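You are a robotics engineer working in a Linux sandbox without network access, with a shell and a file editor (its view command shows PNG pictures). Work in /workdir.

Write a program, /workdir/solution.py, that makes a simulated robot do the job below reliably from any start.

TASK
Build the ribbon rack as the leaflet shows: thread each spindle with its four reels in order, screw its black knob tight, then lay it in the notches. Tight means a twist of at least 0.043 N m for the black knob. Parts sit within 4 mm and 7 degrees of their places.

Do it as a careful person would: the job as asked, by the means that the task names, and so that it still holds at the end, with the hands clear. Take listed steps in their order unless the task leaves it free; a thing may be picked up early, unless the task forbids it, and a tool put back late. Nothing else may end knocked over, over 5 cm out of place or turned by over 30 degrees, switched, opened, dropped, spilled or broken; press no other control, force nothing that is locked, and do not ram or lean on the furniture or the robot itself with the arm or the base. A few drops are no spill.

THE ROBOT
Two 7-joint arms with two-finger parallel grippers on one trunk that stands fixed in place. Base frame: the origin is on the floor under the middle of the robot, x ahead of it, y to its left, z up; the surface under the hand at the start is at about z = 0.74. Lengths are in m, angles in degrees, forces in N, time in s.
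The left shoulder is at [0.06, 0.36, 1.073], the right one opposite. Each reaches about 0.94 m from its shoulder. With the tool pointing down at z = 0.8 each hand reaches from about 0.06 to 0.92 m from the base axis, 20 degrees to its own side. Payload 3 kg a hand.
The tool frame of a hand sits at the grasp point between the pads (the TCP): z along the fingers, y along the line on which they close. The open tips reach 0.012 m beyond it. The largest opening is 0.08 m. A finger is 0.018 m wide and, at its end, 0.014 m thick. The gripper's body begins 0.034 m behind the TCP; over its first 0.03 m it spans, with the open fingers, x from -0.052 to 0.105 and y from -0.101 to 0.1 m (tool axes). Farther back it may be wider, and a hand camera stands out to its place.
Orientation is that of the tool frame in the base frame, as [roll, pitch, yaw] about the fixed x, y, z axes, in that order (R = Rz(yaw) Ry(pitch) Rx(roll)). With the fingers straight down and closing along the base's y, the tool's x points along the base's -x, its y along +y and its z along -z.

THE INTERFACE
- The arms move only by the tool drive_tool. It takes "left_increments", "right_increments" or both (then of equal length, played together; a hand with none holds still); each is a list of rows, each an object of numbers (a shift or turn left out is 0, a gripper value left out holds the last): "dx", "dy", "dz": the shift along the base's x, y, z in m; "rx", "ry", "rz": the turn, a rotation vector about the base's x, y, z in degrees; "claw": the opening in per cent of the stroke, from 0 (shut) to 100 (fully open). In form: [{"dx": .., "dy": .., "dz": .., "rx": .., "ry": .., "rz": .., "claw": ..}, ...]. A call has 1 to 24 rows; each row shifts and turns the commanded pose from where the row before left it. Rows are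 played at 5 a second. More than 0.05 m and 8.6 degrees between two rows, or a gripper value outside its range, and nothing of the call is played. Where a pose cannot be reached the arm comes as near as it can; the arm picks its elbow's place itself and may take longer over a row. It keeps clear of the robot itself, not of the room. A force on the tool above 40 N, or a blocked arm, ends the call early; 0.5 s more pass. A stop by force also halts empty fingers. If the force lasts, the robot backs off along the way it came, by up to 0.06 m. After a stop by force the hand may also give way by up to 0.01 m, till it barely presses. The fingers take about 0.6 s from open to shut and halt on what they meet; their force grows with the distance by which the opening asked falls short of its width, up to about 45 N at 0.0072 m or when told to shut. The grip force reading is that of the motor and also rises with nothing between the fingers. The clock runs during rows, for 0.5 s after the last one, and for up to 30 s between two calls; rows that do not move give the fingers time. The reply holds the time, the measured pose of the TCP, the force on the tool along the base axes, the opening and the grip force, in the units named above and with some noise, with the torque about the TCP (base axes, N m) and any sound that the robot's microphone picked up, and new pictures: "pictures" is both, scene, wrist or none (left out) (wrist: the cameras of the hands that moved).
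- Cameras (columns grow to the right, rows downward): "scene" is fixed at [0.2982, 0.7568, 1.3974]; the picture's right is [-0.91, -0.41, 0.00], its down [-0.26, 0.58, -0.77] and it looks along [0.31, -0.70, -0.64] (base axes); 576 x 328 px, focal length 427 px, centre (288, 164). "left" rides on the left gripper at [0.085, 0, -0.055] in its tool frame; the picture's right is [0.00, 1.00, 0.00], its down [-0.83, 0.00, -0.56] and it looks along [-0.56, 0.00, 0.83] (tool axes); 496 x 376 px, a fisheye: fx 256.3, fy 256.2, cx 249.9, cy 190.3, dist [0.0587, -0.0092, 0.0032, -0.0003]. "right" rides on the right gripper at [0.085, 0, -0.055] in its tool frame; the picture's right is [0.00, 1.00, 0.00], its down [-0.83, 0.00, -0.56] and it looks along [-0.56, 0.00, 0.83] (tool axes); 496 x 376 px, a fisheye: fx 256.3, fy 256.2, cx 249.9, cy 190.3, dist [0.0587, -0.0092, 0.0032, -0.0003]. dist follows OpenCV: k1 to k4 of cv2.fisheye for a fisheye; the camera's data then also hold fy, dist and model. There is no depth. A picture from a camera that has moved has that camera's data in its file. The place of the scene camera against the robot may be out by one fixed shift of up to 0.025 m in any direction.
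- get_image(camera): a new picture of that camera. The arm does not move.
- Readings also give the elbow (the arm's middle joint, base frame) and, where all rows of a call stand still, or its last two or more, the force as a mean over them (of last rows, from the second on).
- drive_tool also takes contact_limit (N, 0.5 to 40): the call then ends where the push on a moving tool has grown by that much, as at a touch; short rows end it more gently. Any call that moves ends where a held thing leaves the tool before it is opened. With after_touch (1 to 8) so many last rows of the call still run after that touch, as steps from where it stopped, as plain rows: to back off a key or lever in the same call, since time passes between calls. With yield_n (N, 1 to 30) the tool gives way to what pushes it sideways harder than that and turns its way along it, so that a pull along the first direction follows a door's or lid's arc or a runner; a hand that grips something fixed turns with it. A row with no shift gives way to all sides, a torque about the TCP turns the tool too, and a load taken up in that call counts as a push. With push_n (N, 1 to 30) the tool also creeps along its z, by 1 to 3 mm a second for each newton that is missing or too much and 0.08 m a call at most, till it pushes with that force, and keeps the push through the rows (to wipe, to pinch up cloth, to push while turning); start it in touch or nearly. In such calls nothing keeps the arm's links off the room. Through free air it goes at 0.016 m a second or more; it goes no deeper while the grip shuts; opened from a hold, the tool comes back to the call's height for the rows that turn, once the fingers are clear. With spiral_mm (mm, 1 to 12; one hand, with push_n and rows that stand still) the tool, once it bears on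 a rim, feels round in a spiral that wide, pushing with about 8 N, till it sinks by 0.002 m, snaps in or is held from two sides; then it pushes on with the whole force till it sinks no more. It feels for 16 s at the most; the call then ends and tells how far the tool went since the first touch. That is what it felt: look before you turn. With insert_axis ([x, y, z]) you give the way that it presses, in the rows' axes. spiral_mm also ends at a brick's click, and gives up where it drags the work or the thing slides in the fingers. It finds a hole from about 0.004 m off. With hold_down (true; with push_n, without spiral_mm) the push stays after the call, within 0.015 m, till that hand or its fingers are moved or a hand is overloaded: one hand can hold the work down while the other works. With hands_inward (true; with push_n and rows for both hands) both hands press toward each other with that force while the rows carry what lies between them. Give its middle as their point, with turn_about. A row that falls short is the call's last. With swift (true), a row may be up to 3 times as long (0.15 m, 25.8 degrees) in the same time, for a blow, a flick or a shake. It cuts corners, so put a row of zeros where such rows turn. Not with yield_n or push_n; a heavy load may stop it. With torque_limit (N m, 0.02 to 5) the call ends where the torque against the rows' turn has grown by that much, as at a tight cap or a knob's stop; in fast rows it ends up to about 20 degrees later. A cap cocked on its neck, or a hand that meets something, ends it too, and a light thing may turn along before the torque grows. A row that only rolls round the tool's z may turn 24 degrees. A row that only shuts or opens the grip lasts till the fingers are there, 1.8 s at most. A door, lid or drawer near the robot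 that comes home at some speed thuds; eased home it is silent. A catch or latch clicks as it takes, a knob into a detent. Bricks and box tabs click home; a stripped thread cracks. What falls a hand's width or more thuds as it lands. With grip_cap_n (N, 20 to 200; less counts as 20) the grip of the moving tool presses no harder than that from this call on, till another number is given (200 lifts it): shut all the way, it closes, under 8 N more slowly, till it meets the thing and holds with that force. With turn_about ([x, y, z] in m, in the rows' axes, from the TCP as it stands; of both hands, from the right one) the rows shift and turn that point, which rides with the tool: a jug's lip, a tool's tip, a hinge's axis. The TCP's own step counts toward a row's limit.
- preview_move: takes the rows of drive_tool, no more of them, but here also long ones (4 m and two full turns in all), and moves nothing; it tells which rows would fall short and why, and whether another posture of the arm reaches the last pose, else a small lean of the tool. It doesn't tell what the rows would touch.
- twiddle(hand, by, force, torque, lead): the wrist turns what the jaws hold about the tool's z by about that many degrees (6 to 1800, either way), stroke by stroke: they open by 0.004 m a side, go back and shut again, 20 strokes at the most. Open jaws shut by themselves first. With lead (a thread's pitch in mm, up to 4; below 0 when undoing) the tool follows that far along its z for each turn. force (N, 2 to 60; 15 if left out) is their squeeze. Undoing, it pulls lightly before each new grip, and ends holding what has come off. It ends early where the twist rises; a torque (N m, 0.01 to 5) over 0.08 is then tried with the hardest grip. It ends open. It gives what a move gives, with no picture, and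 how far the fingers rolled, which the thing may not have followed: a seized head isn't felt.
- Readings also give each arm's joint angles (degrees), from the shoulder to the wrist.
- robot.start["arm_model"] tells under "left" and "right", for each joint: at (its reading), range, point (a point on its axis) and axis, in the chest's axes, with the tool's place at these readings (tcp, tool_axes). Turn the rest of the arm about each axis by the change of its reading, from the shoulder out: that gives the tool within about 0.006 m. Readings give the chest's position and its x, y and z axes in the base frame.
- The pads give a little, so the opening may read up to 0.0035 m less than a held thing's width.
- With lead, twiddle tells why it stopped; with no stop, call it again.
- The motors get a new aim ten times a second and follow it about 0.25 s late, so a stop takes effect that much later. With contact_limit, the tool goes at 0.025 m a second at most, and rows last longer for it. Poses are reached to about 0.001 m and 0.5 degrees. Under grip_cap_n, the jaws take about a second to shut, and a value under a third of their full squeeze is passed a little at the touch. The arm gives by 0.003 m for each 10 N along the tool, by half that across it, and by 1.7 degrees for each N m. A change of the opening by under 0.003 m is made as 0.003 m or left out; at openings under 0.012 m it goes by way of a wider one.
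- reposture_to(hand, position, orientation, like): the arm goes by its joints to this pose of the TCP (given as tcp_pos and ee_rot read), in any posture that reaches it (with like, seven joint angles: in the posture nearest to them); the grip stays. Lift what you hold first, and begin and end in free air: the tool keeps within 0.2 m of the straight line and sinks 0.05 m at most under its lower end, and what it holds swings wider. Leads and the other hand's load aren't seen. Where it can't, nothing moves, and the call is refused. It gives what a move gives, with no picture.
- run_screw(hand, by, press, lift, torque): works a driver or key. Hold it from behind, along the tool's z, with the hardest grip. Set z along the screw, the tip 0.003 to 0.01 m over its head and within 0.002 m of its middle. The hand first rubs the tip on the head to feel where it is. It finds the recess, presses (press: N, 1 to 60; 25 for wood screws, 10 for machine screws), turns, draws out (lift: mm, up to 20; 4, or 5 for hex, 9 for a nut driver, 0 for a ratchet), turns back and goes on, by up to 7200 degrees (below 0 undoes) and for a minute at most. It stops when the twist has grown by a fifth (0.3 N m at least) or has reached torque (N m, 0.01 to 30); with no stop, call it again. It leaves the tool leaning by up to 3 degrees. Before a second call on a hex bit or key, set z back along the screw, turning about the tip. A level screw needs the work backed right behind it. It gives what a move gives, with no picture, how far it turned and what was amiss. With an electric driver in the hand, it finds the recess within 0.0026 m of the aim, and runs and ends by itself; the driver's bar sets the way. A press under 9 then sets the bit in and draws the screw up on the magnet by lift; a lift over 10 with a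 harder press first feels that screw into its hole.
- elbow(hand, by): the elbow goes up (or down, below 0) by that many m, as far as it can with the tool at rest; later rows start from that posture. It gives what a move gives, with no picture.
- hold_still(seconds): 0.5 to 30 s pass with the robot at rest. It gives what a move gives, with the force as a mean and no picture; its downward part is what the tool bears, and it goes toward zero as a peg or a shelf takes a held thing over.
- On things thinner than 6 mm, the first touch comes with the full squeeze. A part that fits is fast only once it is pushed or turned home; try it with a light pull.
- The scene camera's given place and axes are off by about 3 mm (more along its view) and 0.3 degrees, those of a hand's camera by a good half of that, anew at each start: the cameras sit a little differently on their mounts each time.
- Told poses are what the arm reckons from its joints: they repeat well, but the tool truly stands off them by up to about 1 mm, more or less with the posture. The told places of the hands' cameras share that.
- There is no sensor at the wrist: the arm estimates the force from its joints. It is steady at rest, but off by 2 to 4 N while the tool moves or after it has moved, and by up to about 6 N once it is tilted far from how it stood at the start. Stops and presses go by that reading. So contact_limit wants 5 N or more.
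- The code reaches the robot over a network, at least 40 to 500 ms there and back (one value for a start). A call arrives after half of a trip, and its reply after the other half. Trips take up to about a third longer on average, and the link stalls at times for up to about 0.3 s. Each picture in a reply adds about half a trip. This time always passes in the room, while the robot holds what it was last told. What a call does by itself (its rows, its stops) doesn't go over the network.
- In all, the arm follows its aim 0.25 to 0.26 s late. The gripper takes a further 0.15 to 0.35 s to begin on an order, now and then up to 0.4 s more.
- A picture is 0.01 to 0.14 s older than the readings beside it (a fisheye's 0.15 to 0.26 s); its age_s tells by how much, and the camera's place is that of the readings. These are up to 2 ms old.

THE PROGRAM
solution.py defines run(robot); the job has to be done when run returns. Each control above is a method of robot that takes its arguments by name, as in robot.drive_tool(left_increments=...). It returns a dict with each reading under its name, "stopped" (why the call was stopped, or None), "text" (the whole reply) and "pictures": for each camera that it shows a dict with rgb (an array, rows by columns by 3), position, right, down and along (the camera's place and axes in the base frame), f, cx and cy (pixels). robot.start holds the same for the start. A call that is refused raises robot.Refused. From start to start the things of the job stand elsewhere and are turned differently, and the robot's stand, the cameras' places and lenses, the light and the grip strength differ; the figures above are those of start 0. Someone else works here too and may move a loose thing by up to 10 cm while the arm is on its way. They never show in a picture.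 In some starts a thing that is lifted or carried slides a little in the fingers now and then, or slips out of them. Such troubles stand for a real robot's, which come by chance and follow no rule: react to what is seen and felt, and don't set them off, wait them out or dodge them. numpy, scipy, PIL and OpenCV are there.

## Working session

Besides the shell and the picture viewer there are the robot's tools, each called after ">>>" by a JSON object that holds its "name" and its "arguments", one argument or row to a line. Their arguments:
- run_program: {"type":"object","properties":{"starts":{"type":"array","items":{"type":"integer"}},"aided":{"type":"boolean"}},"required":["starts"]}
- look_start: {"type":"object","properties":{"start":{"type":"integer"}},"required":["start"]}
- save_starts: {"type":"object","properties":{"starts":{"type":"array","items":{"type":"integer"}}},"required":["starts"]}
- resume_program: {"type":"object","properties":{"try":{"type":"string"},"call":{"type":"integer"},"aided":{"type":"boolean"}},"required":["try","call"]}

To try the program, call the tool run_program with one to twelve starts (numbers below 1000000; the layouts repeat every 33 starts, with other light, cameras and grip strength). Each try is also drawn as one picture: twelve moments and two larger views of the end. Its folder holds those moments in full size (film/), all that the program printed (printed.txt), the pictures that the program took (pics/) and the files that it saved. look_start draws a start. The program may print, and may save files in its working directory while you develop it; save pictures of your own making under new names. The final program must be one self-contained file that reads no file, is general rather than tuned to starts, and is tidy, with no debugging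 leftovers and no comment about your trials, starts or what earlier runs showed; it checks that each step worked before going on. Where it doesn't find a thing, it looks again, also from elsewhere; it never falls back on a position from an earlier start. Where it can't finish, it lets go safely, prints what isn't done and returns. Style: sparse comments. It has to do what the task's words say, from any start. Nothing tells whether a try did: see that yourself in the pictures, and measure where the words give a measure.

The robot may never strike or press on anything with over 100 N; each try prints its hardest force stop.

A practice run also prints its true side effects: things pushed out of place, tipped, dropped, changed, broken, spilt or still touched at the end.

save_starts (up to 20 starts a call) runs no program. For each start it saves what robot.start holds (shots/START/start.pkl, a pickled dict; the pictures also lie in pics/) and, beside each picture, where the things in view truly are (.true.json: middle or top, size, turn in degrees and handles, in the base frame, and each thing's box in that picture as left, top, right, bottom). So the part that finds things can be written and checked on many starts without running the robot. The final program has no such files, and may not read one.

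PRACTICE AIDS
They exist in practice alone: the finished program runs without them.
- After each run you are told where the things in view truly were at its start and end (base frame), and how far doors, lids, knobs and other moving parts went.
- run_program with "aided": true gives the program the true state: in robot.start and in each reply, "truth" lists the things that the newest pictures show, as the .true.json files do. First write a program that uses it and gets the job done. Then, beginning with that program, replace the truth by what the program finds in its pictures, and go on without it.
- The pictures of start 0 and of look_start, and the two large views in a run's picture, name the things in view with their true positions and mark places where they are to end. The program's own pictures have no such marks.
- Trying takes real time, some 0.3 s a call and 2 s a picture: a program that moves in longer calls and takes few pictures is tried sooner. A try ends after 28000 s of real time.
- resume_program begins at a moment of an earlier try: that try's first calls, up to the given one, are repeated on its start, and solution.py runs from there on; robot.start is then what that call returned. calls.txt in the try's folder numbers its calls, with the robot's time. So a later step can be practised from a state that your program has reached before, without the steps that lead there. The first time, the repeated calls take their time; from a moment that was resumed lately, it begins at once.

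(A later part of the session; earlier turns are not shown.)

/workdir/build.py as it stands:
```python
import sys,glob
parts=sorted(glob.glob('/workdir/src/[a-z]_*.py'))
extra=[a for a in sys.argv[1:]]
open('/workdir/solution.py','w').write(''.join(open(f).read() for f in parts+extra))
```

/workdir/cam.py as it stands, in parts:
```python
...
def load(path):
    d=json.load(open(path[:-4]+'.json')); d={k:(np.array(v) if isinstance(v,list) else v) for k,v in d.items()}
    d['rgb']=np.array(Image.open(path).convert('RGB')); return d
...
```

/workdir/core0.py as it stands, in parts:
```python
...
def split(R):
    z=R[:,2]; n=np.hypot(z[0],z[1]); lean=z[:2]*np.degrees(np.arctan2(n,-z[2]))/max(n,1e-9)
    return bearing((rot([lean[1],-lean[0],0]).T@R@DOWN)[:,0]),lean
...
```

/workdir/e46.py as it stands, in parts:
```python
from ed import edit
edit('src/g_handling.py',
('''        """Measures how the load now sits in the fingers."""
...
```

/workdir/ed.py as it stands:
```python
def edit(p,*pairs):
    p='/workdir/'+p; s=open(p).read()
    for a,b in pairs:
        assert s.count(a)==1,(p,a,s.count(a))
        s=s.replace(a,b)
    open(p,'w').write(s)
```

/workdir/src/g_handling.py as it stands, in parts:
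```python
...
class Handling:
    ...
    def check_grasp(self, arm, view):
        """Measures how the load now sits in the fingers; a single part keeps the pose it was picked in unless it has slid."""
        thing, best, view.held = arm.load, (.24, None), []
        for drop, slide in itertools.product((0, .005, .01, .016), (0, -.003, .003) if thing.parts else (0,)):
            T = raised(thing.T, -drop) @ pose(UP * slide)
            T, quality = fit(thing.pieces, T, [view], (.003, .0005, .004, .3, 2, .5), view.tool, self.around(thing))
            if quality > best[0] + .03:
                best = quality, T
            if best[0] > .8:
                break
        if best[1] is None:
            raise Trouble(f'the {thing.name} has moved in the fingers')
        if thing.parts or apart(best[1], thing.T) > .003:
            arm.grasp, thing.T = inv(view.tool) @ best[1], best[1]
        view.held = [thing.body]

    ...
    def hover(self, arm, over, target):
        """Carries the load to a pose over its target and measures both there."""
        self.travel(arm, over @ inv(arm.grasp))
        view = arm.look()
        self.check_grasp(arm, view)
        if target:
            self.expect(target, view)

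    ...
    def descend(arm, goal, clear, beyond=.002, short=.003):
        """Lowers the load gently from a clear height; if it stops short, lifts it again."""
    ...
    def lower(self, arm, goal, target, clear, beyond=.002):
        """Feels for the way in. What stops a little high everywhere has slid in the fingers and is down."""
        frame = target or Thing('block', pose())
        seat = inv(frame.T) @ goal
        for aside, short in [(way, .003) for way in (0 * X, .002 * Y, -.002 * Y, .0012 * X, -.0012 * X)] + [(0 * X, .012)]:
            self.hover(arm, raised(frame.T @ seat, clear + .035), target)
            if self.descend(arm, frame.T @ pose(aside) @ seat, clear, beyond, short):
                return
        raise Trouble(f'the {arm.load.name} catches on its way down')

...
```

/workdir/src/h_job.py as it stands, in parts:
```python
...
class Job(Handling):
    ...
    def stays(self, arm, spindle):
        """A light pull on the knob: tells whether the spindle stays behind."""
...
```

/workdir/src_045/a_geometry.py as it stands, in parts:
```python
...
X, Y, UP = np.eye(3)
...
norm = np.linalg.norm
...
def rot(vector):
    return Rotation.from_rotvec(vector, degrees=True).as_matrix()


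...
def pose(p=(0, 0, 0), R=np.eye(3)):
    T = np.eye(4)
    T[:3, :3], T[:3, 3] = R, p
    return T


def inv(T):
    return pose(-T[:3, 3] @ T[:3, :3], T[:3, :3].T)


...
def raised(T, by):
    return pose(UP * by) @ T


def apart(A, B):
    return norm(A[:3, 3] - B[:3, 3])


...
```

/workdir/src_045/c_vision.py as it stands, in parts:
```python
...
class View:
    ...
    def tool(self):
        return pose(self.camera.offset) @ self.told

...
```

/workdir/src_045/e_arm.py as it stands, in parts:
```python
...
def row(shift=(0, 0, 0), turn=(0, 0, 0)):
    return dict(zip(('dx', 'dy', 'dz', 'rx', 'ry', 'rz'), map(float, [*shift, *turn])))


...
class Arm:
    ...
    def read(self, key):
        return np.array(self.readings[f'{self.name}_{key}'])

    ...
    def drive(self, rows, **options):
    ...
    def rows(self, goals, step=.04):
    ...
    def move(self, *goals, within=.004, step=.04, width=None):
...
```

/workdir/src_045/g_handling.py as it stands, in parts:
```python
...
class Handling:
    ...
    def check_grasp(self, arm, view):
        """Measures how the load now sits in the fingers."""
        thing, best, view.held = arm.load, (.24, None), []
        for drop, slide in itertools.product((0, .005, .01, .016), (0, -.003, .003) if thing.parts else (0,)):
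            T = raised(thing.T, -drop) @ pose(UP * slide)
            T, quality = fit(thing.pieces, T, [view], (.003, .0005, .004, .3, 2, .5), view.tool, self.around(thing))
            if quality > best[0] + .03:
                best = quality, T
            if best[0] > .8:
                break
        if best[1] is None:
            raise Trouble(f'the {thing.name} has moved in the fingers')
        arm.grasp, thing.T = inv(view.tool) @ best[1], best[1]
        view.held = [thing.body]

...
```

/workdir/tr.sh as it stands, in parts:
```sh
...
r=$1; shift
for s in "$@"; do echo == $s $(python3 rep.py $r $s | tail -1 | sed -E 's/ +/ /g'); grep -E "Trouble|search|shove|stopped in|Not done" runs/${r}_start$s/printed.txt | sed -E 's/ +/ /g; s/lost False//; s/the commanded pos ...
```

```bash
cd /workdir && python3 - <<'E'
import glob,re,collections
C=collections.defaultdict(collections.Counter)
for f in sorted(glob.glob('runs/0[234]*/printed.txt')):
    if f[5:8] not in ('024','031','032','035','036','045','021'): continue
    n=0
    for l in open(f):
        if ' grasp ' in l: n+=1
        elif ' pick ' in l or 'hand_over done' in l: n=0
        elif ' lower ' in l:
            k=l.split(' lower ')[1].split()[0]; k=k if k in('cheek','spindle','knob') else 'reel'; C[k][n]+=1; n=0
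for k in C: print(k,sorted(C[k].items()))
E
cat > ex24.py <<'E'

def run(robot):
    job = Job(robot); arm = job.arms[0]
    def show(tag):
        r = arm.robot.get_image(camera='left'); arm.readings.update(r)
        c = min((t for t in r['truth'] if t['name'].endswith('cheek')), key=lambda t: norm(t['centre'] - arm.tool[:3, 3]))
        print(tag, arm.tool[:3, 3].round(4), arm.read('force'), c['centre'], c['foot_top_z'], c['yaw'], [(t['centre'][:2], t['yaw']) for t in r['truth'] if 'base' in t['name']])
    show('start')
    top = arm.tool
    along = rot(UP * -86) @ Y; across = rot(UP * -86) @ X
    for a, b in ((0, .0015), (0, -.0015), (.003, 0), (-.004, 0), (.003, .002), (0, 0)):
        T = pose(along * a + across * b) @ top
        arm.move(T, within=.0004)
        s = arm.drive(arm.rows([raised(T, -.015)], .01), contact_limit=8)
        show(f'{a} {b} {str(s)[:14]}')
        t = arm.readings['time']
        s = arm.drive([row()] * 2, push_n=8, spiral_mm=4, insert_axis=[0, 0, -1])
        print('  ', s, [l for l in arm.readings['text'].split('\n') if ':' not in l[:28]], arm.readings['time'] - t)
        show('   spiral')
        arm.move(raised(arm.tool, top[2, 3] - arm.tool[2, 3]))
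E
python3 build.py ex24.py
```

```text
cheek [(1, 131), (2, 5), (3, 5), (5, 1), (6, 1)]
spindle [(1, 243), (6, 1)]
reel [(1, 517), (2, 2)]
knob [(1, 64)]
```

>>> {"name": "resume_program", "arguments": {
  "try": "runs/045_start91",
  "call": 71,
  "aided": true
}}

```text
start 91: the program ran to its end; ended at 270 s after 55 calls; force stops 0; side effects: rack cheek is still touched; picture: runs/047_start91/film.png
truly, at the start (base frame, m): rack base middle [0.686, 0.166, 0.747], turned -86.0 degrees; notched cheek middle [0.759, 0.36, 0.783], turned -90.0 degrees; notched cheek middle [0.758, 0.306, 0.783], turned -90.0 degrees; wooden spindle middle [0.518, 0.365, 0.807], turned 98.0 degrees; red ribbon reel middle [0.541, -0.168, 0.752], turned -90.0 degrees; orange ribbon reel middle [0.748, 0.005, 0.752], turned 49.0 degrees; yellow ribbon reel middle [0.511, -0.011, 0.752], turned 4.0 degrees; green ribbon reel middle [0.535, 0.193, 0.752], turned 72.0 degrees; wooden spindle middle [0.656, 0.323, 0.807], turned -48.0 degrees; teal ribbon reel middle [0.642, -0.172, 0.752], turned -59.0 degrees; blue ribbon reel middle [0.621, -0.013, 0.752], turned 49.0 degrees; purple ribbon reel middle [0.737, -0.129, 0.752], turned 60.0 degrees; pink ribbon reel middle [0.824, 0.203, 0.752], turned 97.0 degrees; black knob middle [0.742, 0.424, 0.755], turned 49.0 degrees; black knob middle [0.855, 0.371, 0.755], turned -91.0 degrees; cheek block middle [0.759, 0.333, 0.748], turned -90.0 degrees
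truly, at the end (base frame, m): rack base middle [0.686, 0.164, 0.747], turned -89.0 degrees; notched cheek middle [0.687, 0.105, 0.8], turned -88.0 degrees; notched cheek middle [0.758, 0.306, 0.783], turned -90.0 degrees; wooden spindle middle [0.518, 0.365, 0.807], turned 98.0 degrees; red ribbon reel middle [0.541, -0.168, 0.752], turned -90.0 degrees; orange ribbon reel middle [0.748, 0.005, 0.752], turned 49.0 degrees; yellow ribbon reel middle [0.511, -0.011, 0.752], turned 4.0 degrees; green ribbon reel middle [0.535, 0.193, 0.752], turned 72.0 degrees; wooden spindle middle [0.656, 0.323, 0.807], turned -48.0 degrees; teal ribbon reel middle [0.642, -0.172, 0.752], turned -59.0 degrees; blue ribbon reel middle [0.621, -0.013, 0.752], turned 49.0 degrees; purple ribbon reel middle [0.737, -0.129, 0.752], turned 60.0 degrees; pink ribbon reel middle [0.824, 0.203, 0.752], turned 97.0 degrees; black knob middle [0.742, 0.424, 0.755], turned 49.0 degrees; black knob middle [0.855, 0.371, 0.755], turned -91.0 degrees; cheek block middle [0.759, 0.333, 0.748], turned -90.0 degrees
llow a turn about the tool's z of: [260.0, -120.0]", 'the left tool went since the first touch: [-0.0018, -0.0004, -0.0085]', 'stopped in row 2 (left hand): it sank and bears again, or is held from two sides; the commanded pose is now the measured one'] 5.0
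   spiral [0.6889 0.1084 0.8031] [-0.1 -0.5  1.8] [0.688, 0.108, 0.781] [0.745, 0.816] -87.0 [([0.684, 0.166], -87.0)]
0.003 0 stopped in row [0.693  0.1081 0.8117] [-0.8  0.2  0.6] [0.692, 0.108, 0.789] [0.754, 0.825] -87.0 [([0.684, 0.166], -87.0)]
   None ["left joints allow a turn about the tool's z of: [260.0, -120.0]", 'the left tool went since the first touch: [-0.0037, -0.0016, -0.0045]'] 18.0
   spiral [0.69   0.1062 0.8071] [ 4.1 -1.   5.3] [0.691, 0.106, 0.786] [0.746, 0.826] -86.0 [([0.688, 0.165], -86.0)]
-0.004 0 stopped in row [0.6855 0.107  0.8129] [-0.5 -0.4  0. ] [0.687, 0.107, 0.792] [0.752, 0.831] -87.0 [([0.688, 0.165], -86.0)]
   stopped in row 2 (left hand): it sank and bears again, or is held from two sides; the commanded pose is now the measured one ["left joints allow a turn about the tool's z of: [260.0, -120.0]", 'the left tool went since the first touch: [0.0034, -0.0023, -0.0107]', 'stopped in row 2 (left hand): it sank and bears again, or is held from two sides; the commanded pose is now the measured one'] 7.5
   spiral [0.6895 0.1046 0.802 ] [ 0.1 -0.7  1.4] [0.689, 0.105, 0.781] [0.745, 0.816] -87.0 [([0.686, 0.164], -87.0)]
0.003 0.002 stopped in row [0.6929 0.1059 0.8092] [0.3 0.  0.7] [0.693, 0.106, 0.788] [0.751, 0.826] -86.0 [([0.686, 0.164], -87.0)]
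   None ["left joints allow a turn about the tool's z of: [260.0, -120.0]", 'the left tool went since the first touch: [-0.0031, -0.0015, -0.0027]'] 17.69999999999999
   spiral [0.6901 0.1043 0.8062] [ 3.3 -7.9  6. ] [0.692, 0.104, 0.786] [0.746, 0.827] -89.0 [([0.688, 0.161], -88.0)]
0 0 stopped in row [0.6901 0.1071 0.8118] [-0.2 -0.4  0.1] [0.691, 0.107, 0.792] [0.752, 0.832] -87.0 [([0.687, 0.163], -89.0)]
   stopped in row 2 (left hand): it sank and bears again, or is held from two sides; the commanded pose is now the measured one ["left joints allow a turn about the tool's z of: [260.0, -120.0]", 'the left tool went since the first touch: [-0.003, -0.0016, -0.0109]', 'stopped in row 2 (left hand): it sank and bears again, or is held from two sides; the commanded pose is now the measured one'] 8.0
   spiral [0.6875 0.1054 0.8007] [-1.5  0.1  1.6] [0.687, 0.105, 0.781] [0.746, 0.816] -88.0 [([0.686, 0.164], -89.0)]
```

```bash
cd /workdir && cat > e47.py <<'E'
from ed import edit
edit('src/g_handling.py',
('''        """Measures how the load now sits in the fingers; a single part keeps the pose it was picked in unless it has slid."""
''','''        """Measures how the load now sits in the fingers."""
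'''),
('''        if thing.parts or apart(best[1], thing.T) > .003:
''','''        if thing.kind != 'cheek' or apart(best[1], thing.T) > .003:  # edge on, a cheek shows only a large slide
'''),
('''        """Feels for the way in. What stops a little high everywhere has slid in the fingers and is down."""
''','''        """Feels about for the way in; a load that stops a little high everywhere may have slid in the fingers, and stays."""
'''),
("(0 * X, .002 * Y, -.002 * Y, .0012 * X, -.0012 * X)","(0 * X, .001 * X, -.001 * X, .002 * Y, -.002 * Y)"))
E
PYTHONPATH=. python3 e47.py; cat ex20.py; echo ----; cat ex23.py; python3 build.py hooks.py
```

```text
_P={'cheek':.6,'spindle':.35,'knob':.3}; _DONE=[]; _G=[None,None]; _RNG=[None]
_dr=Arm.drive
def _d(self,rows,**opt):
    t=self.load
    if _RNG[0] is None: _RNG[0]=np.random.default_rng(int(abs(self.readings['left_tcp_pos'][0]*1e4+self.readings['right_tcp_pos'][1]*1e5))+int(self.readings['pictures']['left']['rgb'].sum()))
    if not _DONE and any('base' in x['name'] and x['centre'][:2]==[.616,.216] for x in self.readings.get('truth') or []): _DONE.extend([0]*4)
    if t and not opt and 'travel' in _who(3):
        key=(self.name,id(t),id(self.grip))
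        if _G[0]!=key: _G[:]=key,(int(_RNG[0].integers(2,22)) if (t,bool(t.parts)) not in _DONE and len(_DONE)<4 and _RNG[0].random()<_P.get(t.kind,.06) else None)
        if _G[1] is not None:
            k=_G[1]
            if k<len(rows)-1:
                rows=[dict(r) for r in rows[:k+4]]; rows[k].update(claw(self.width+.007)); _G[1]=None; _DONE.append((t,bool(t.parts)))
                self.load=None; _dr(self,rows); t.T=self.tool@self.grasp; t.lost=True
                raise Trouble(f'TEST dropped the {t.name} ({len(t.parts)} parts) at {t.T[:3,3].round(3)} row {k}')
            _G[1]=max(k-len(rows),0)
    return _dr(self,rows,**opt)
Arm.drive=_d
----


_P={'cheek':.6,'spindle':.35,'knob':.3}; _DONE=[]; _G=[None,None]; _RNG=[None]
_dr=Arm.drive
def _d(self,rows,**opt):
    t=self.load
    if _RNG[0] is None: _RNG[0]=np.random.default_rng(int(abs(self.readings['left_tcp_pos'][0]*1e4+self.readings['right_tcp_pos'][1]*1e5))+int(self.readings['pictures']['left']['rgb'].sum()))
    if t and not opt and 'travel' in _who(3):
        key=(self.name,id(t),id(self.grip))
        if _G[0]!=key: _G[:]=key,(int(_RNG[0].integers(3,16)) if t.tight and _DONE.count((t,True))<1 and _RNG[0].random()<(.25 if self.grip.girth<.03 else .8) else None)
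        if _G[1] is not None:
            k=_G[1]
            if k<len(rows)-1:
                rows=[dict(r) for r in rows[:k+4]]; rows[k].update(claw(self.width+.007)); _G[1]=None; _DONE.append((t,bool(t.parts)))
                self.load=None; _dr(self,rows); t.T=self.tool@self.grasp; t.lost=True
                raise Trouble(f'TEST dropped the {t.name} ({len(t.parts)} parts) at {t.T[:3,3].round(3)} row {k}')
            _G[1]=max(k-len(rows),0)
    return _dr(self,rows,**opt)
Arm.drive=_d
```

```bash
cd /workdir && cat > ex25.py <<'E'

_low=Handling.lower; _BAD=[]
def _lower(self,arm,goal,target,clear,beyond=.002):
    t=arm.load
    if t.kind=='cheek' and target and t not in _BAD:
        k=(len(_BAD)+int(abs(target.T[0,3])*1e4))%4; _BAD.append(t)
        seat=inv(target.T)@goal; aside=[.004*Y,.002*X,-.0035*Y,-.004*X][k]
        self.hover(arm,raised(goal,clear+.035),target)
        self.descend(arm,target.T@pose(aside)@seat,clear,beyond,.012); print('TEST bad seat',aside,'dz',arm.load.T[2,3]-goal[2,3]); return
    return _low(self,arm,goal,target,clear,beyond)
Handling.lower=_lower
_se=Job.seated
def _seat(self,t,target,seat,views):
    r=_se(self,t,target,seat,views)
    print('    off',_LT[0],len(views),[(x['centre'],round(x['foot_top_z'][1]-x['foot_top_z'][0],3)) for x in _R[0].get('truth') or [] if x['name'].endswith('cheek') and norm(np.array(x['centre'][:2])-(target.T@seat)[:2,3])<.05]); return r
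Job.seated=_seat
_ar=Job.arrange
def _arr(self): _ar(self); self.mounts=self.mounts[:2]
Job.arrange=_arr
E
python3 build.py hooks.py ex25.py
```

```text
(no output)
```

>>> {"name": "run_program", "arguments": {
  "starts": [94,91,92,63,34,19],
  "aided": true
}}

```text
start 94: the program ran to its end; ended at 190 s after 132 calls; force stops 0; side effects: none; picture: runs/048_start94/film.png
truly, at the start (base frame, m): rack base middle [0.631, 0.044, 0.747], turned 169.0 degrees; notched cheek middle [0.665, 0.256, 0.783], turned -112.0 degrees; notched cheek middle [0.645, 0.206, 0.783], turned -112.0 degrees; wooden spindle middle [0.482, 0.072, 0.807], turned -168.0 degrees; red ribbon reel middle [0.544, -0.231, 0.752], turned -117.0 degrees; orange ribbon reel middle [0.647, -0.345, 0.752], turned 93.0 degrees; yellow ribbon reel middle [0.82, 0.004, 0.752], turned -15.0 degrees; green ribbon reel middle [0.791, -0.256, 0.752], turned -3.0 degrees; wooden spindle middle [0.798, 0.254, 0.807], turned -62.0 degrees; teal ribbon reel middle [0.611, -0.1, 0.752], turned -177.0 degrees; blue ribbon reel middle [0.819, -0.096, 0.752], turned 131.0 degrees; purple ribbon reel middle [0.808, -0.181, 0.752], turned 4.0 degrees; pink ribbon reel middle [0.698, -0.13, 0.752], turned -27.0 degrees; black knob middle [0.502, 0.216, 0.755], turned 62.0 degrees; black knob middle [0.794, 0.082, 0.755], turned 165.0 degrees; cheek block middle [0.655, 0.231, 0.748], turned -112.0 degrees
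truly, at the end (base frame, m): rack base middle [0.63, 0.044, 0.747], turned 169.0 degrees; notched cheek middle [0.573, 0.056, 0.781], turned 169.0 degrees; notched cheek middle [0.689, 0.033, 0.781], turned 169.0 degrees; wooden spindle middle [0.482, 0.072, 0.807], turned -168.0 degrees; red ribbon reel middle [0.544, -0.231, 0.752], turned -117.0 degrees; orange ribbon reel middle [0.647, -0.345, 0.752], turned 93.0 degrees; yellow ribbon reel middle [0.82, 0.004, 0.752], turned -15.0 degrees; green ribbon reel middle [0.791, -0.256, 0.752], turned -3.0 degrees; wooden spindle middle [0.798, 0.254, 0.807], turned -62.0 degrees; teal ribbon reel middle [0.611, -0.1, 0.752], turned -177.0 degrees; blue ribbon reel middle [0.819, -0.096, 0.752], turned 131.0 degrees; purple ribbon reel middle [0.808, -0.181, 0.752], turned 4.0 degrees; pink ribbon reel middle [0.698, -0.13, 0.752], turned -27.0 degrees; black knob middle [0.502, 0.216, 0.755], turned 62.0 degrees; black knob middle [0.794, 0.082, 0.755], turned 165.0 degrees

start 91: the program ran to its end; ended at 208 s after 116 calls; force stops 0; side effects: none; picture: runs/048_start91/film.png
truly, at the start (base frame, m): rack base middle [0.686, 0.166, 0.747], turned -86.0 degrees; notched cheek middle [0.759, 0.36, 0.783], turned -90.0 degrees; notched cheek middle [0.758, 0.306, 0.783], turned -90.0 degrees; wooden spindle middle [0.518, 0.365, 0.807], turned 98.0 degrees; red ribbon reel middle [0.541, -0.168, 0.752], turned -90.0 degrees; orange ribbon reel middle [0.748, 0.005, 0.752], turned 49.0 degrees; yellow ribbon reel middle [0.511, -0.011, 0.752], turned 4.0 degrees; green ribbon reel middle [0.535, 0.193, 0.752], turned 72.0 degrees; wooden spindle middle [0.656, 0.323, 0.807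], turned -48.0 degrees; teal ribbon reel middle [0.642, -0.172, 0.752], turned -59.0 degrees; blue ribbon reel middle [0.621, -0.013, 0.752], turned 49.0 degrees; purple ribbon reel middle [0.737, -0.129, 0.752], turned 60.0 degrees; pink ribbon reel middle [0.824, 0.203, 0.752], turned 97.0 degrees; black knob middle [0.742, 0.424, 0.755], turned 49.0 degrees; black knob middle [0.855, 0.371, 0.755], turned -91.0 degrees; cheek block middle [0.759, 0.333, 0.748], turned -90.0 degrees
truly, at the end (base frame, m): rack base middle [0.686, 0.166, 0.747], turned -86.0 degrees; notched cheek middle [0.689, 0.107, 0.781], turned -86.0 degrees; notched cheek middle [0.682, 0.225, 0.781], turned -86.0 degrees; wooden spindle middle [0.518, 0.365, 0.807], turned 98.0 degrees; red ribbon reel middle [0.541, -0.168, 0.752], turned -90.0 degrees; orange ribbon reel middle [0.748, 0.005, 0.752], turned 49.0 degrees; yellow ribbon reel middle [0.511, -0.011, 0.752], turned 4.0 degrees; green ribbon reel middle [0.535, 0.193, 0.752], turned 72.0 degrees; wooden spindle middle [0.656, 0.323, 0.807], turned -48.0 degrees; teal ribbon reel middle [0.642, -0.172, 0.752], turned -59.0 degrees; blue ribbon reel middle [0.621, -0.013, 0.752], turned 49.0 degrees; purple ribbon reel middle [0.737, -0.129, 0.752], turned 60.0 degrees; pink ribbon reel middle [0.824, 0.203, 0.752], turned 97.0 degrees; black knob middle [0.742, 0.424, 0.755], turned 49.0 degrees; black knob middle [0.855, 0.371, 0.755], turned -91.0 degrees

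start 92: the program ran to its end; ended at 184 s after 117 calls; force stops 0; side effects: none; picture: runs/048_start92/film.png
truly, at the start (base frame, m): rack base middle [0.662, 0.095, 0.747], turned 169.0 degrees; notched cheek middle [0.764, 0.334, 0.783], turned -93.0 degrees; notched cheek middle [0.761, 0.28, 0.783], turned -93.0 degrees; wooden spindle middle [0.834, 0.079, 0.807], turned 34.0 degrees; red ribbon reel middle [0.821, -0.06, 0.752], turned 61.0 degrees; orange ribbon reel middle [0.554, -0.243, 0.752], turned -92.0 degrees; yellow ribbon reel middle [0.658, -0.244, 0.752], turned -88.0 degrees; green ribbon reel middle [0.813, 0.157, 0.752], turned -154.0 degrees; wooden spindle middle [0.72, 0.452, 0.807], turned -180.0 degrees; teal ribbon reel middle [0.671, -0.06, 0.752], turned -74.0 degrees; blue ribbon reel middle [0.574, -0.098, 0.752], turned 82.0 degrees; purple ribbon reel middle [0.695, -0.15, 0.752], turned -149.0 degrees; pink ribbon reel middle [0.514, 0.082, 0.752], turned 42.0 degrees; black knob middle [0.663, 0.253, 0.755], turned 127.0 degrees; black knob middle [0.507, 0.211, 0.755], turned -18.0 degrees; cheek block middle [0.763, 0.307, 0.748], turned -93.0 degrees
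truly, at the end (base frame, m): rack base middle [0.662, 0.095, 0.747], turned 169.0 degrees; notched cheek middle [0.604, 0.106, 0.781], turned 169.0 degrees; notched cheek middle [0.72, 0.084, 0.781], turned 169.0 degrees; wooden spindle middle [0.834, 0.079, 0.807], turned 34.0 degrees; red ribbon reel middle [0.821, -0.06, 0.752], turned 61.0 degrees; orange ribbon reel middle [0.554, -0.243, 0.752], turned -92.0 degrees; yellow ribbon reel middle [0.658, -0.244, 0.752], turned -88.0 degrees; green ribbon reel middle [0.813, 0.157, 0.752], turned -154.0 degrees; wooden spindle middle [0.72, 0.452, 0.807], turned -180.0 degrees; teal ribbon reel middle [0.671, -0.06, 0.752], turned -74.0 degrees; blue ribbon reel middle [0.574, -0.098, 0.752], turned 82.0 degrees; purple ribbon reel middle [0.695, -0.15, 0.752], turned -149.0 degrees; pink ribbon reel middle [0.514, 0.082, 0.752], turned 42.0 degrees; black knob middle [0.663, 0.253, 0.755], turned 127.0 degrees; black knob middle [0.507, 0.211, 0.755], turned -18.0 degrees

start 63: the program ran to its end; ended at 186 s after 120 calls; force stops 0; side effects: none; picture: runs/048_start63/film.png
truly, at the start (base frame, m): rack base middle [0.584, 0.088, 0.747], turned 3.0 degrees; notched cheek middle [0.76, 0.215, 0.783], turned -81.0 degrees; notched cheek middle [0.768, 0.162, 0.783], turned -81.0 degrees; wooden spindle middle [0.781, 0.368, 0.807], turned 78.0 degrees; red ribbon reel middle [0.592, -0.113, 0.752], turned -147.0 degrees; orange ribbon reel middle [0.639, -0.307, 0.752], turned 113.0 degrees; yellow ribbon reel middle [0.718, -0.03, 0.752], turned -180.0 degrees; green ribbon reel middle [0.783, -0.256, 0.752], turned 107.0 degrees; wooden spindle middle [0.819, 0.079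, 0.807], turned -100.0 degrees; teal ribbon reel middle [0.7, -0.227, 0.752], turned 178.0 degrees; blue ribbon reel middle [0.582, -0.208, 0.752], turned 37.0 degrees; purple ribbon reel middle [0.74, 0.083, 0.752], turned -93.0 degrees; pink ribbon reel middle [0.822, -0.054, 0.752], turned 133.0 degrees; black knob middle [0.573, 0.38, 0.755], turned 113.0 degrees; black knob middle [0.587, 0.232, 0.755], turned -168.0 degrees; cheek block middle [0.764, 0.188, 0.748], turned -81.0 degrees
truly, at the end (base frame, m): rack base middle [0.584, 0.088, 0.747], turned 3.0 degrees; notched cheek middle [0.525, 0.085, 0.781], turned -177.0 degrees; notched cheek middle [0.643, 0.091, 0.781], turned -177.0 degrees; wooden spindle middle [0.781, 0.368, 0.807], turned 78.0 degrees; red ribbon reel middle [0.592, -0.113, 0.752], turned -147.0 degrees; orange ribbon reel middle [0.639, -0.307, 0.752], turned 113.0 degrees; yellow ribbon reel middle [0.718, -0.03, 0.752], turned -180.0 degrees; green ribbon reel middle [0.783, -0.256, 0.752], turned 107.0 degrees; wooden spindle middle [0.819, 0.079, 0.807], turned -100.0 degrees; teal ribbon reel middle [0.7, -0.227, 0.752], turned 178.0 degrees; blue ribbon reel middle [0.582, -0.208, 0.752], turned 37.0 degrees; purple ribbon reel middle [0.74, 0.083, 0.752], turned -93.0 degrees; pink ribbon reel middle [0.822, -0.054, 0.752], turned 133.0 degrees; black knob middle [0.573, 0.38, 0.755], turned 113.0 degrees; black knob middle [0.587, 0.232, 0.755], turned -168.0 degrees

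start 34: the program ran to its end; ended at 379 s after 190 calls; force stops 0; side effects: none; picture: runs/048_start34/film.png
truly, at the start (base frame, m): rack base middle [0.571, 0.125, 0.747], turned -174.0 degrees; notched cheek middle [0.793, 0.291, 0.783], turned -90.0 degrees; notched cheek middle [0.793, 0.237, 0.783], turned -90.0 degrees; wooden spindle middle [0.863, 0.358, 0.807], turned 149.0 degrees; red ribbon reel middle [0.518, -0.176, 0.752], turned 68.0 degrees; orange ribbon reel middle [0.628, -0.155, 0.752], turned 74.0 degrees; yellow ribbon reel middle [0.676, -0.07, 0.752], turned -110.0 degrees; green ribbon reel middle [0.792, -0.043, 0.752], turned 124.0 degrees; wooden spindle middle [0.796, 0.051, 0.807], turned -15.0 degrees; teal ribbon reel middle [0.681, -0.337, 0.752], turned 159.0 degrees; blue ribbon reel middle [0.721, 0.124, 0.752], turned -116.0 degrees; purple ribbon reel middle [0.552, -0.26, 0.752], turned -23.0 degrees; pink ribbon reel middle [0.521, -0.018, 0.752], turned -160.0 degrees; black knob middle [0.607, 0.35, 0.755], turned -149.0 degrees; black knob middle [0.787, 0.415, 0.755], turned 125.0 degrees; cheek block middle [0.793, 0.264, 0.748], turned -90.0 degrees
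truly, at the end (base frame, m): rack base middle [0.571, 0.125, 0.747], turned -174.0 degrees; notched cheek middle [0.512, 0.119, 0.781], turned -174.0 degrees; notched cheek middle [0.629, 0.132, 0.781], turned -174.0 degrees; wooden spindle middle [0.863, 0.358, 0.807], turned 149.0 degrees; red ribbon reel middle [0.518, -0.176, 0.752], turned 68.0 degrees; orange ribbon reel middle [0.628, -0.155, 0.752], turned 74.0 degrees; yellow ribbon reel middle [0.676, -0.07, 0.752], turned -110.0 degrees; green ribbon reel middle [0.792, -0.043, 0.752], turned 124.0 degrees; wooden spindle middle [0.796, 0.051, 0.807], turned -15.0 degrees; teal ribbon reel middle [0.681, -0.337, 0.752], turned 159.0 degrees; blue ribbon reel middle [0.721, 0.124, 0.752], turned -116.0 degrees; purple ribbon reel middle [0.552, -0.26, 0.752], turned -23.0 degrees; pink ribbon reel middle [0.521, -0.018, 0.752], turned -160.0 degrees; black knob middle [0.607, 0.35, 0.755], turned -149.0 degrees; black knob middle [0.787, 0.415, 0.755], turned 125.0 degrees

start 19: the program ran to its end; ended at 184 s after 116 calls; force stops 0; side effects: none; picture: runs/048_start19/film.png
truly, at the start (base frame, m): rack base middle [0.773, 0.073, 0.747], turned 11.0 degrees; notched cheek middle [0.729, 0.357, 0.783], turned -95.0 degrees; notched cheek middle [0.724, 0.303, 0.783], turned -95.0 degrees; wooden spindle middle [0.573, 0.005, 0.807], turned -41.0 degrees; red ribbon reel middle [0.681, -0.08, 0.752], turned 138.0 degrees; orange ribbon reel middle [0.832, -0.279, 0.752], turned -178.0 degrees; yellow ribbon reel middle [0.865, -0.072, 0.752], turned 87.0 degrees; green ribbon reel middle [0.589, 0.128, 0.752], turned 12.0 degrees; wooden spindle middle [0.682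, 0.215, 0.807], turned 178.0 degrees; teal ribbon reel middle [0.612, -0.277, 0.752], turned 4.0 degrees; blue ribbon reel middle [0.584, -0.075, 0.752], turned -65.0 degrees; purple ribbon reel middle [0.724, -0.229, 0.752], turned -14.0 degrees; pink ribbon reel middle [0.863, -0.165, 0.752], turned 96.0 degrees; black knob middle [0.58, 0.067, 0.755], turned 92.0 degrees; black knob middle [0.558, 0.23, 0.755], turned 132.0 degrees; cheek block middle [0.727, 0.33, 0.748], turned -95.0 degrees
truly, at the end (base frame, m): rack base middle [0.773, 0.073, 0.747], turned 11.0 degrees; notched cheek middle [0.831, 0.084, 0.781], turned -169.0 degrees; notched cheek middle [0.715, 0.062, 0.781], turned -169.0 degrees; wooden spindle middle [0.573, 0.005, 0.807], turned -41.0 degrees; red ribbon reel middle [0.681, -0.08, 0.752], turned 138.0 degrees; orange ribbon reel middle [0.832, -0.279, 0.752], turned -178.0 degrees; yellow ribbon reel middle [0.865, -0.072, 0.752], turned 87.0 degrees; green ribbon reel middle [0.589, 0.128, 0.752], turned 12.0 degrees; wooden spindle middle [0.682, 0.215, 0.807], turned 178.0 degrees; teal ribbon reel middle [0.612, -0.277, 0.752], turned 4.0 degrees; blue ribbon reel middle [0.584, -0.075, 0.752], turned -65.0 degrees; purple ribbon reel middle [0.724, -0.229, 0.752], turned -14.0 degrees; pink ribbon reel middle [0.863, -0.165, 0.752], turned 96.0 degrees; black knob middle [0.58, 0.067, 0.755], turned 92.0 degrees; black knob middle [0.558, 0.23, 0.755], turned 132.0 degrees
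```

```bash
cd /workdir && for s in 94 91 92 63 34 19; do echo == $s; grep -E "TEST|seated|off |Trouble|search| lower " runs/048_start$s/printed.txt | sed -E 's/ +/ /g' | cut -c1-150 | head -22; done
```

```text
== 94
[71] #16 t123 lower cheek at [0.6895 0.0322 0.7456] dz -0.4 F [-0.2 0.9 0.6] err [ 0.5 -0.7 -0.4]
[78] #18 t128 seated cheek True q 0.84
 off [-0.3 -0.2 -2.1] 2 [([0.689, 0.033, 0.781], 0.07)]
[113] #23 t166 lower cheek at [0.5741 0.0555 0.7483] dz 2.3 F [1. 0.5 1.1] err [ 1.4 -0.1 -2.7]
[120] #25 t172 seated cheek True q 0.67
 off [ 0.4 -1.1 -1.9] 2 [([0.573, 0.056, 0.781], 0.07)]
[129] #28 t183 seated cheek True q 0.92
 off [ 0.7 -0.1 -2. ] 3 [([0.689, 0.033, 0.781], 0.07)]
[129] #28 t183 seated cheek True q 0.77
 off [ 1. -0.2 -1.9] 3 [([0.573, 0.056, 0.781], 0.07)]
== 91
[73] #16 t146 lower cheek at [0.6903 0.1081 0.7456] dz -0.4 F [ 0.4 -1.3 1.8] err [ 1.2 0.9 -0.4]
[80] #18 t154 seated cheek True q 0.93
 off [-0. -0.5 -0.6] 2 [([0.689, 0.107, 0.781], 0.07)]
[97] #21 t177 lower cheek at [0.683 0.2256 0.7459] dz -0.1 F [ 0.1 -0.7 2.3] err [ 1. 0.6 -0.1]
[104] #23 t184 seated cheek True q 0.90
 off [ 0.1 0.1 -0.5] 2 [([0.682, 0.225, 0.781], 0.07)]
[113] #26 t200 seated cheek True q 0.91
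 off [ 0. 0.2 -0.8] 3 [([0.689, 0.107, 0.781], 0.07)]
[113] #26 t200 seated cheek True q 0.92
 off [ 0.6 -0.1 -0.8] 3 [([0.682, 0.225, 0.781], 0.07)]
== 92
[74] #16 t132 lower cheek at [0.6046 0.1055 0.7459] dz -0.1 F [ 0.8 -1.3 1.6] err [ 0.3 -0.5 -0.1]
[81] #18 t138 seated cheek True q 0.69
 off [ 0.1 -0.7 -0.4] 2 [([0.604, 0.106, 0.781], 0.07)]
[98] #21 t160 lower cheek at [0.7208 0.0837 0.7457] dz -0.3 F [-1. -1.3 2.9] err [ 0.7 -0.4 -0.3]
[105] #23 t166 seated cheek True q 0.87
 off [ 0.6 -0.3 -0.9] 2 [([0.72, 0.084, 0.781], 0.07)]
[114] #26 t178 seated cheek True q 0.83
 off [ 0.6 -0.6 -1.3] 3 [([0.604, 0.106, 0.781], 0.07)]
[114] #26 t178 seated cheek True q 0.91
 off [ 0.5 -0.2 -1.1] 3 [([0.72, 0.084, 0.781], 0.07)]
== 63
[74] #16 t130 lower cheek at [0.5257 0.0848 0.7457] dz -0.3 F [-1.1 -0.2 2.1] err [ 0.7 -0.3 -0.3]
[81] #18 t136 seated cheek True q 0.70
 off [ 0.2 -0.6 -0.8] 2 [([0.525, 0.085, 0.781], 0.07)]
[101] #21 t162 lower cheek at [0.6442 0.0908 0.7456] dz -0.4 F [-1.6 0.6 3. ] err [ 0.3 -0.2 -0.4]
[108] #23 t168 seated cheek True q 0.85
 off [-0.5 -0.1 -0.8] 2 [([0.643, 0.091, 0.781], 0.07)]
[117] #26 t180 seated cheek True q 0.85
 off [-0.3 -0.2 -1. ] 3 [([0.525, 0.085, 0.781], 0.07)]
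[117] #26 t180 seated cheek True q 0.92
 off [ 0.7 0.1 -1. ] 3 [([0.643, 0.091, 0.781], 0.07)]
== 34
Trouble: the cheek slipped out.
[125] #29 t248 seated cheek False q 0.22
 off [-0.2 -0.3 -2.5] 14 []
[125] #29 t248 search cheek lost False [0.794 0.2899 0.7458] tilt 0 err [ 1.1 -1.1 -2.2]
[147] #32 t310 lower cheek at [0.5126 0.1171 0.7445] dz -1.5 F [-0.1 0.7 -0.4] err [ 0.8 -1.7 -1.5]
[154] #34 t318 seated cheek True q 0.73
 off [-0.1 0.4 -0.6] 2 [([0.512, 0.119, 0.781], 0.07)]
[171] #37 t346 lower cheek at [0.63 0.1304 0.7457] dz -0.3 F [-2. 0.6 6. ] err [ 0.9 -1.6 -0.3]
[178] #39 t355 seated cheek True q 0.87
 off [-0.3 -0.6 -1.1] 2 [([0.629, 0.132, 0.781], 0.07)]
[187] #42 t371 seated cheek True q 0.78
 off [ 0.1 0.3 -0.5] 3 [([0.512, 0.119, 0.781], 0.07)]
[187] #42 t371 seated cheek True q 0.91
 off [ 0.1 -0.2 -0.8] 3 [([0.629, 0.132, 0.781], 0.07)]
== 19
[72] #16 t130 lower cheek at [0.7153 0.0613 0.7458] dz -0.2 F [-1.4 0.1 4.4] err [ 0.3 -0.6 -0.2]
[79] #18 t136 seated cheek True q 0.72
 off [ 0.3 -0.3 -1.1] 2 [([0.715, 0.062, 0.781], 0.07)]
[97] #21 t159 lower cheek at [0.8322 0.0836 0.7454] dz -0.6 F [-1.5 -0.9 4.3] err [ 1. -0.5 -0.6]
[104] #23 t165 seated cheek True q 0.81
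 off [ 0.5 -1.4 -1.2] 2 [([0.831, 0.084, 0.781], 0.07)]
[113] #26 t177 seated cheek True q 0.71
 off [ 0.4 0.1 -1.1] 3 [([0.715, 0.062, 0.781], 0.07)]
[113] #26 t177 seated cheek True q 0.88
 off [ 0.6 -0.2 -1.2] 3 [([0.831, 0.084, 0.781], 0.07)]
```

```bash
cd /workdir && grep -E "grasp|pick" runs/048_start94/printed.txt | cut -c1-140; sed -i 's/_low=Handling.lower/_low=Job.lower/; s/^Handling.lower=_lower/Job.lower=_lower/' ex25.py; sed -i "s/apart(best\[1\], thing.T) > .003:  # edge on/apart(best[1], thing.T) > .004:  # edge on/" src/g_handling.py; python3 build.py hooks.py ex25.py
```

```text
    #14 g/pick cheek q 0.87 moved [0.2 0.8 0. ] err [ 0.  -0.4 -0.2]
[65] #15 t115 pick cheek left lean 0 cost 0.0 w 0.0091
    #16 grasp cheek q 0.88 moved [0. 0. 0.] [0. 0. 0.] err [ 0.4 -0.9  0.1]
    #19 g/pick cheek q 0.91 moved [0.3 0.7 0. ] err [ 0.2 -0.3 -0.2]
[87] #20 t139 pick cheek left lean 0 cost 1.0 w 0.0091
    #21 grasp cheek q 0.86 moved [0. 0. 0.] [0. 0. 0.] err [ 0.9 -0.8 -0.3]
    #22 grasp cheek q 0.83 moved [0. 0. 0.] [0. 0. 0.] err [ 1.   0.4 -1.5]
    #23 grasp cheek q 0.83 moved [0. 0. 0.] [0. 0. 0.] err [ 1.6 -0.2 -1.8]
```

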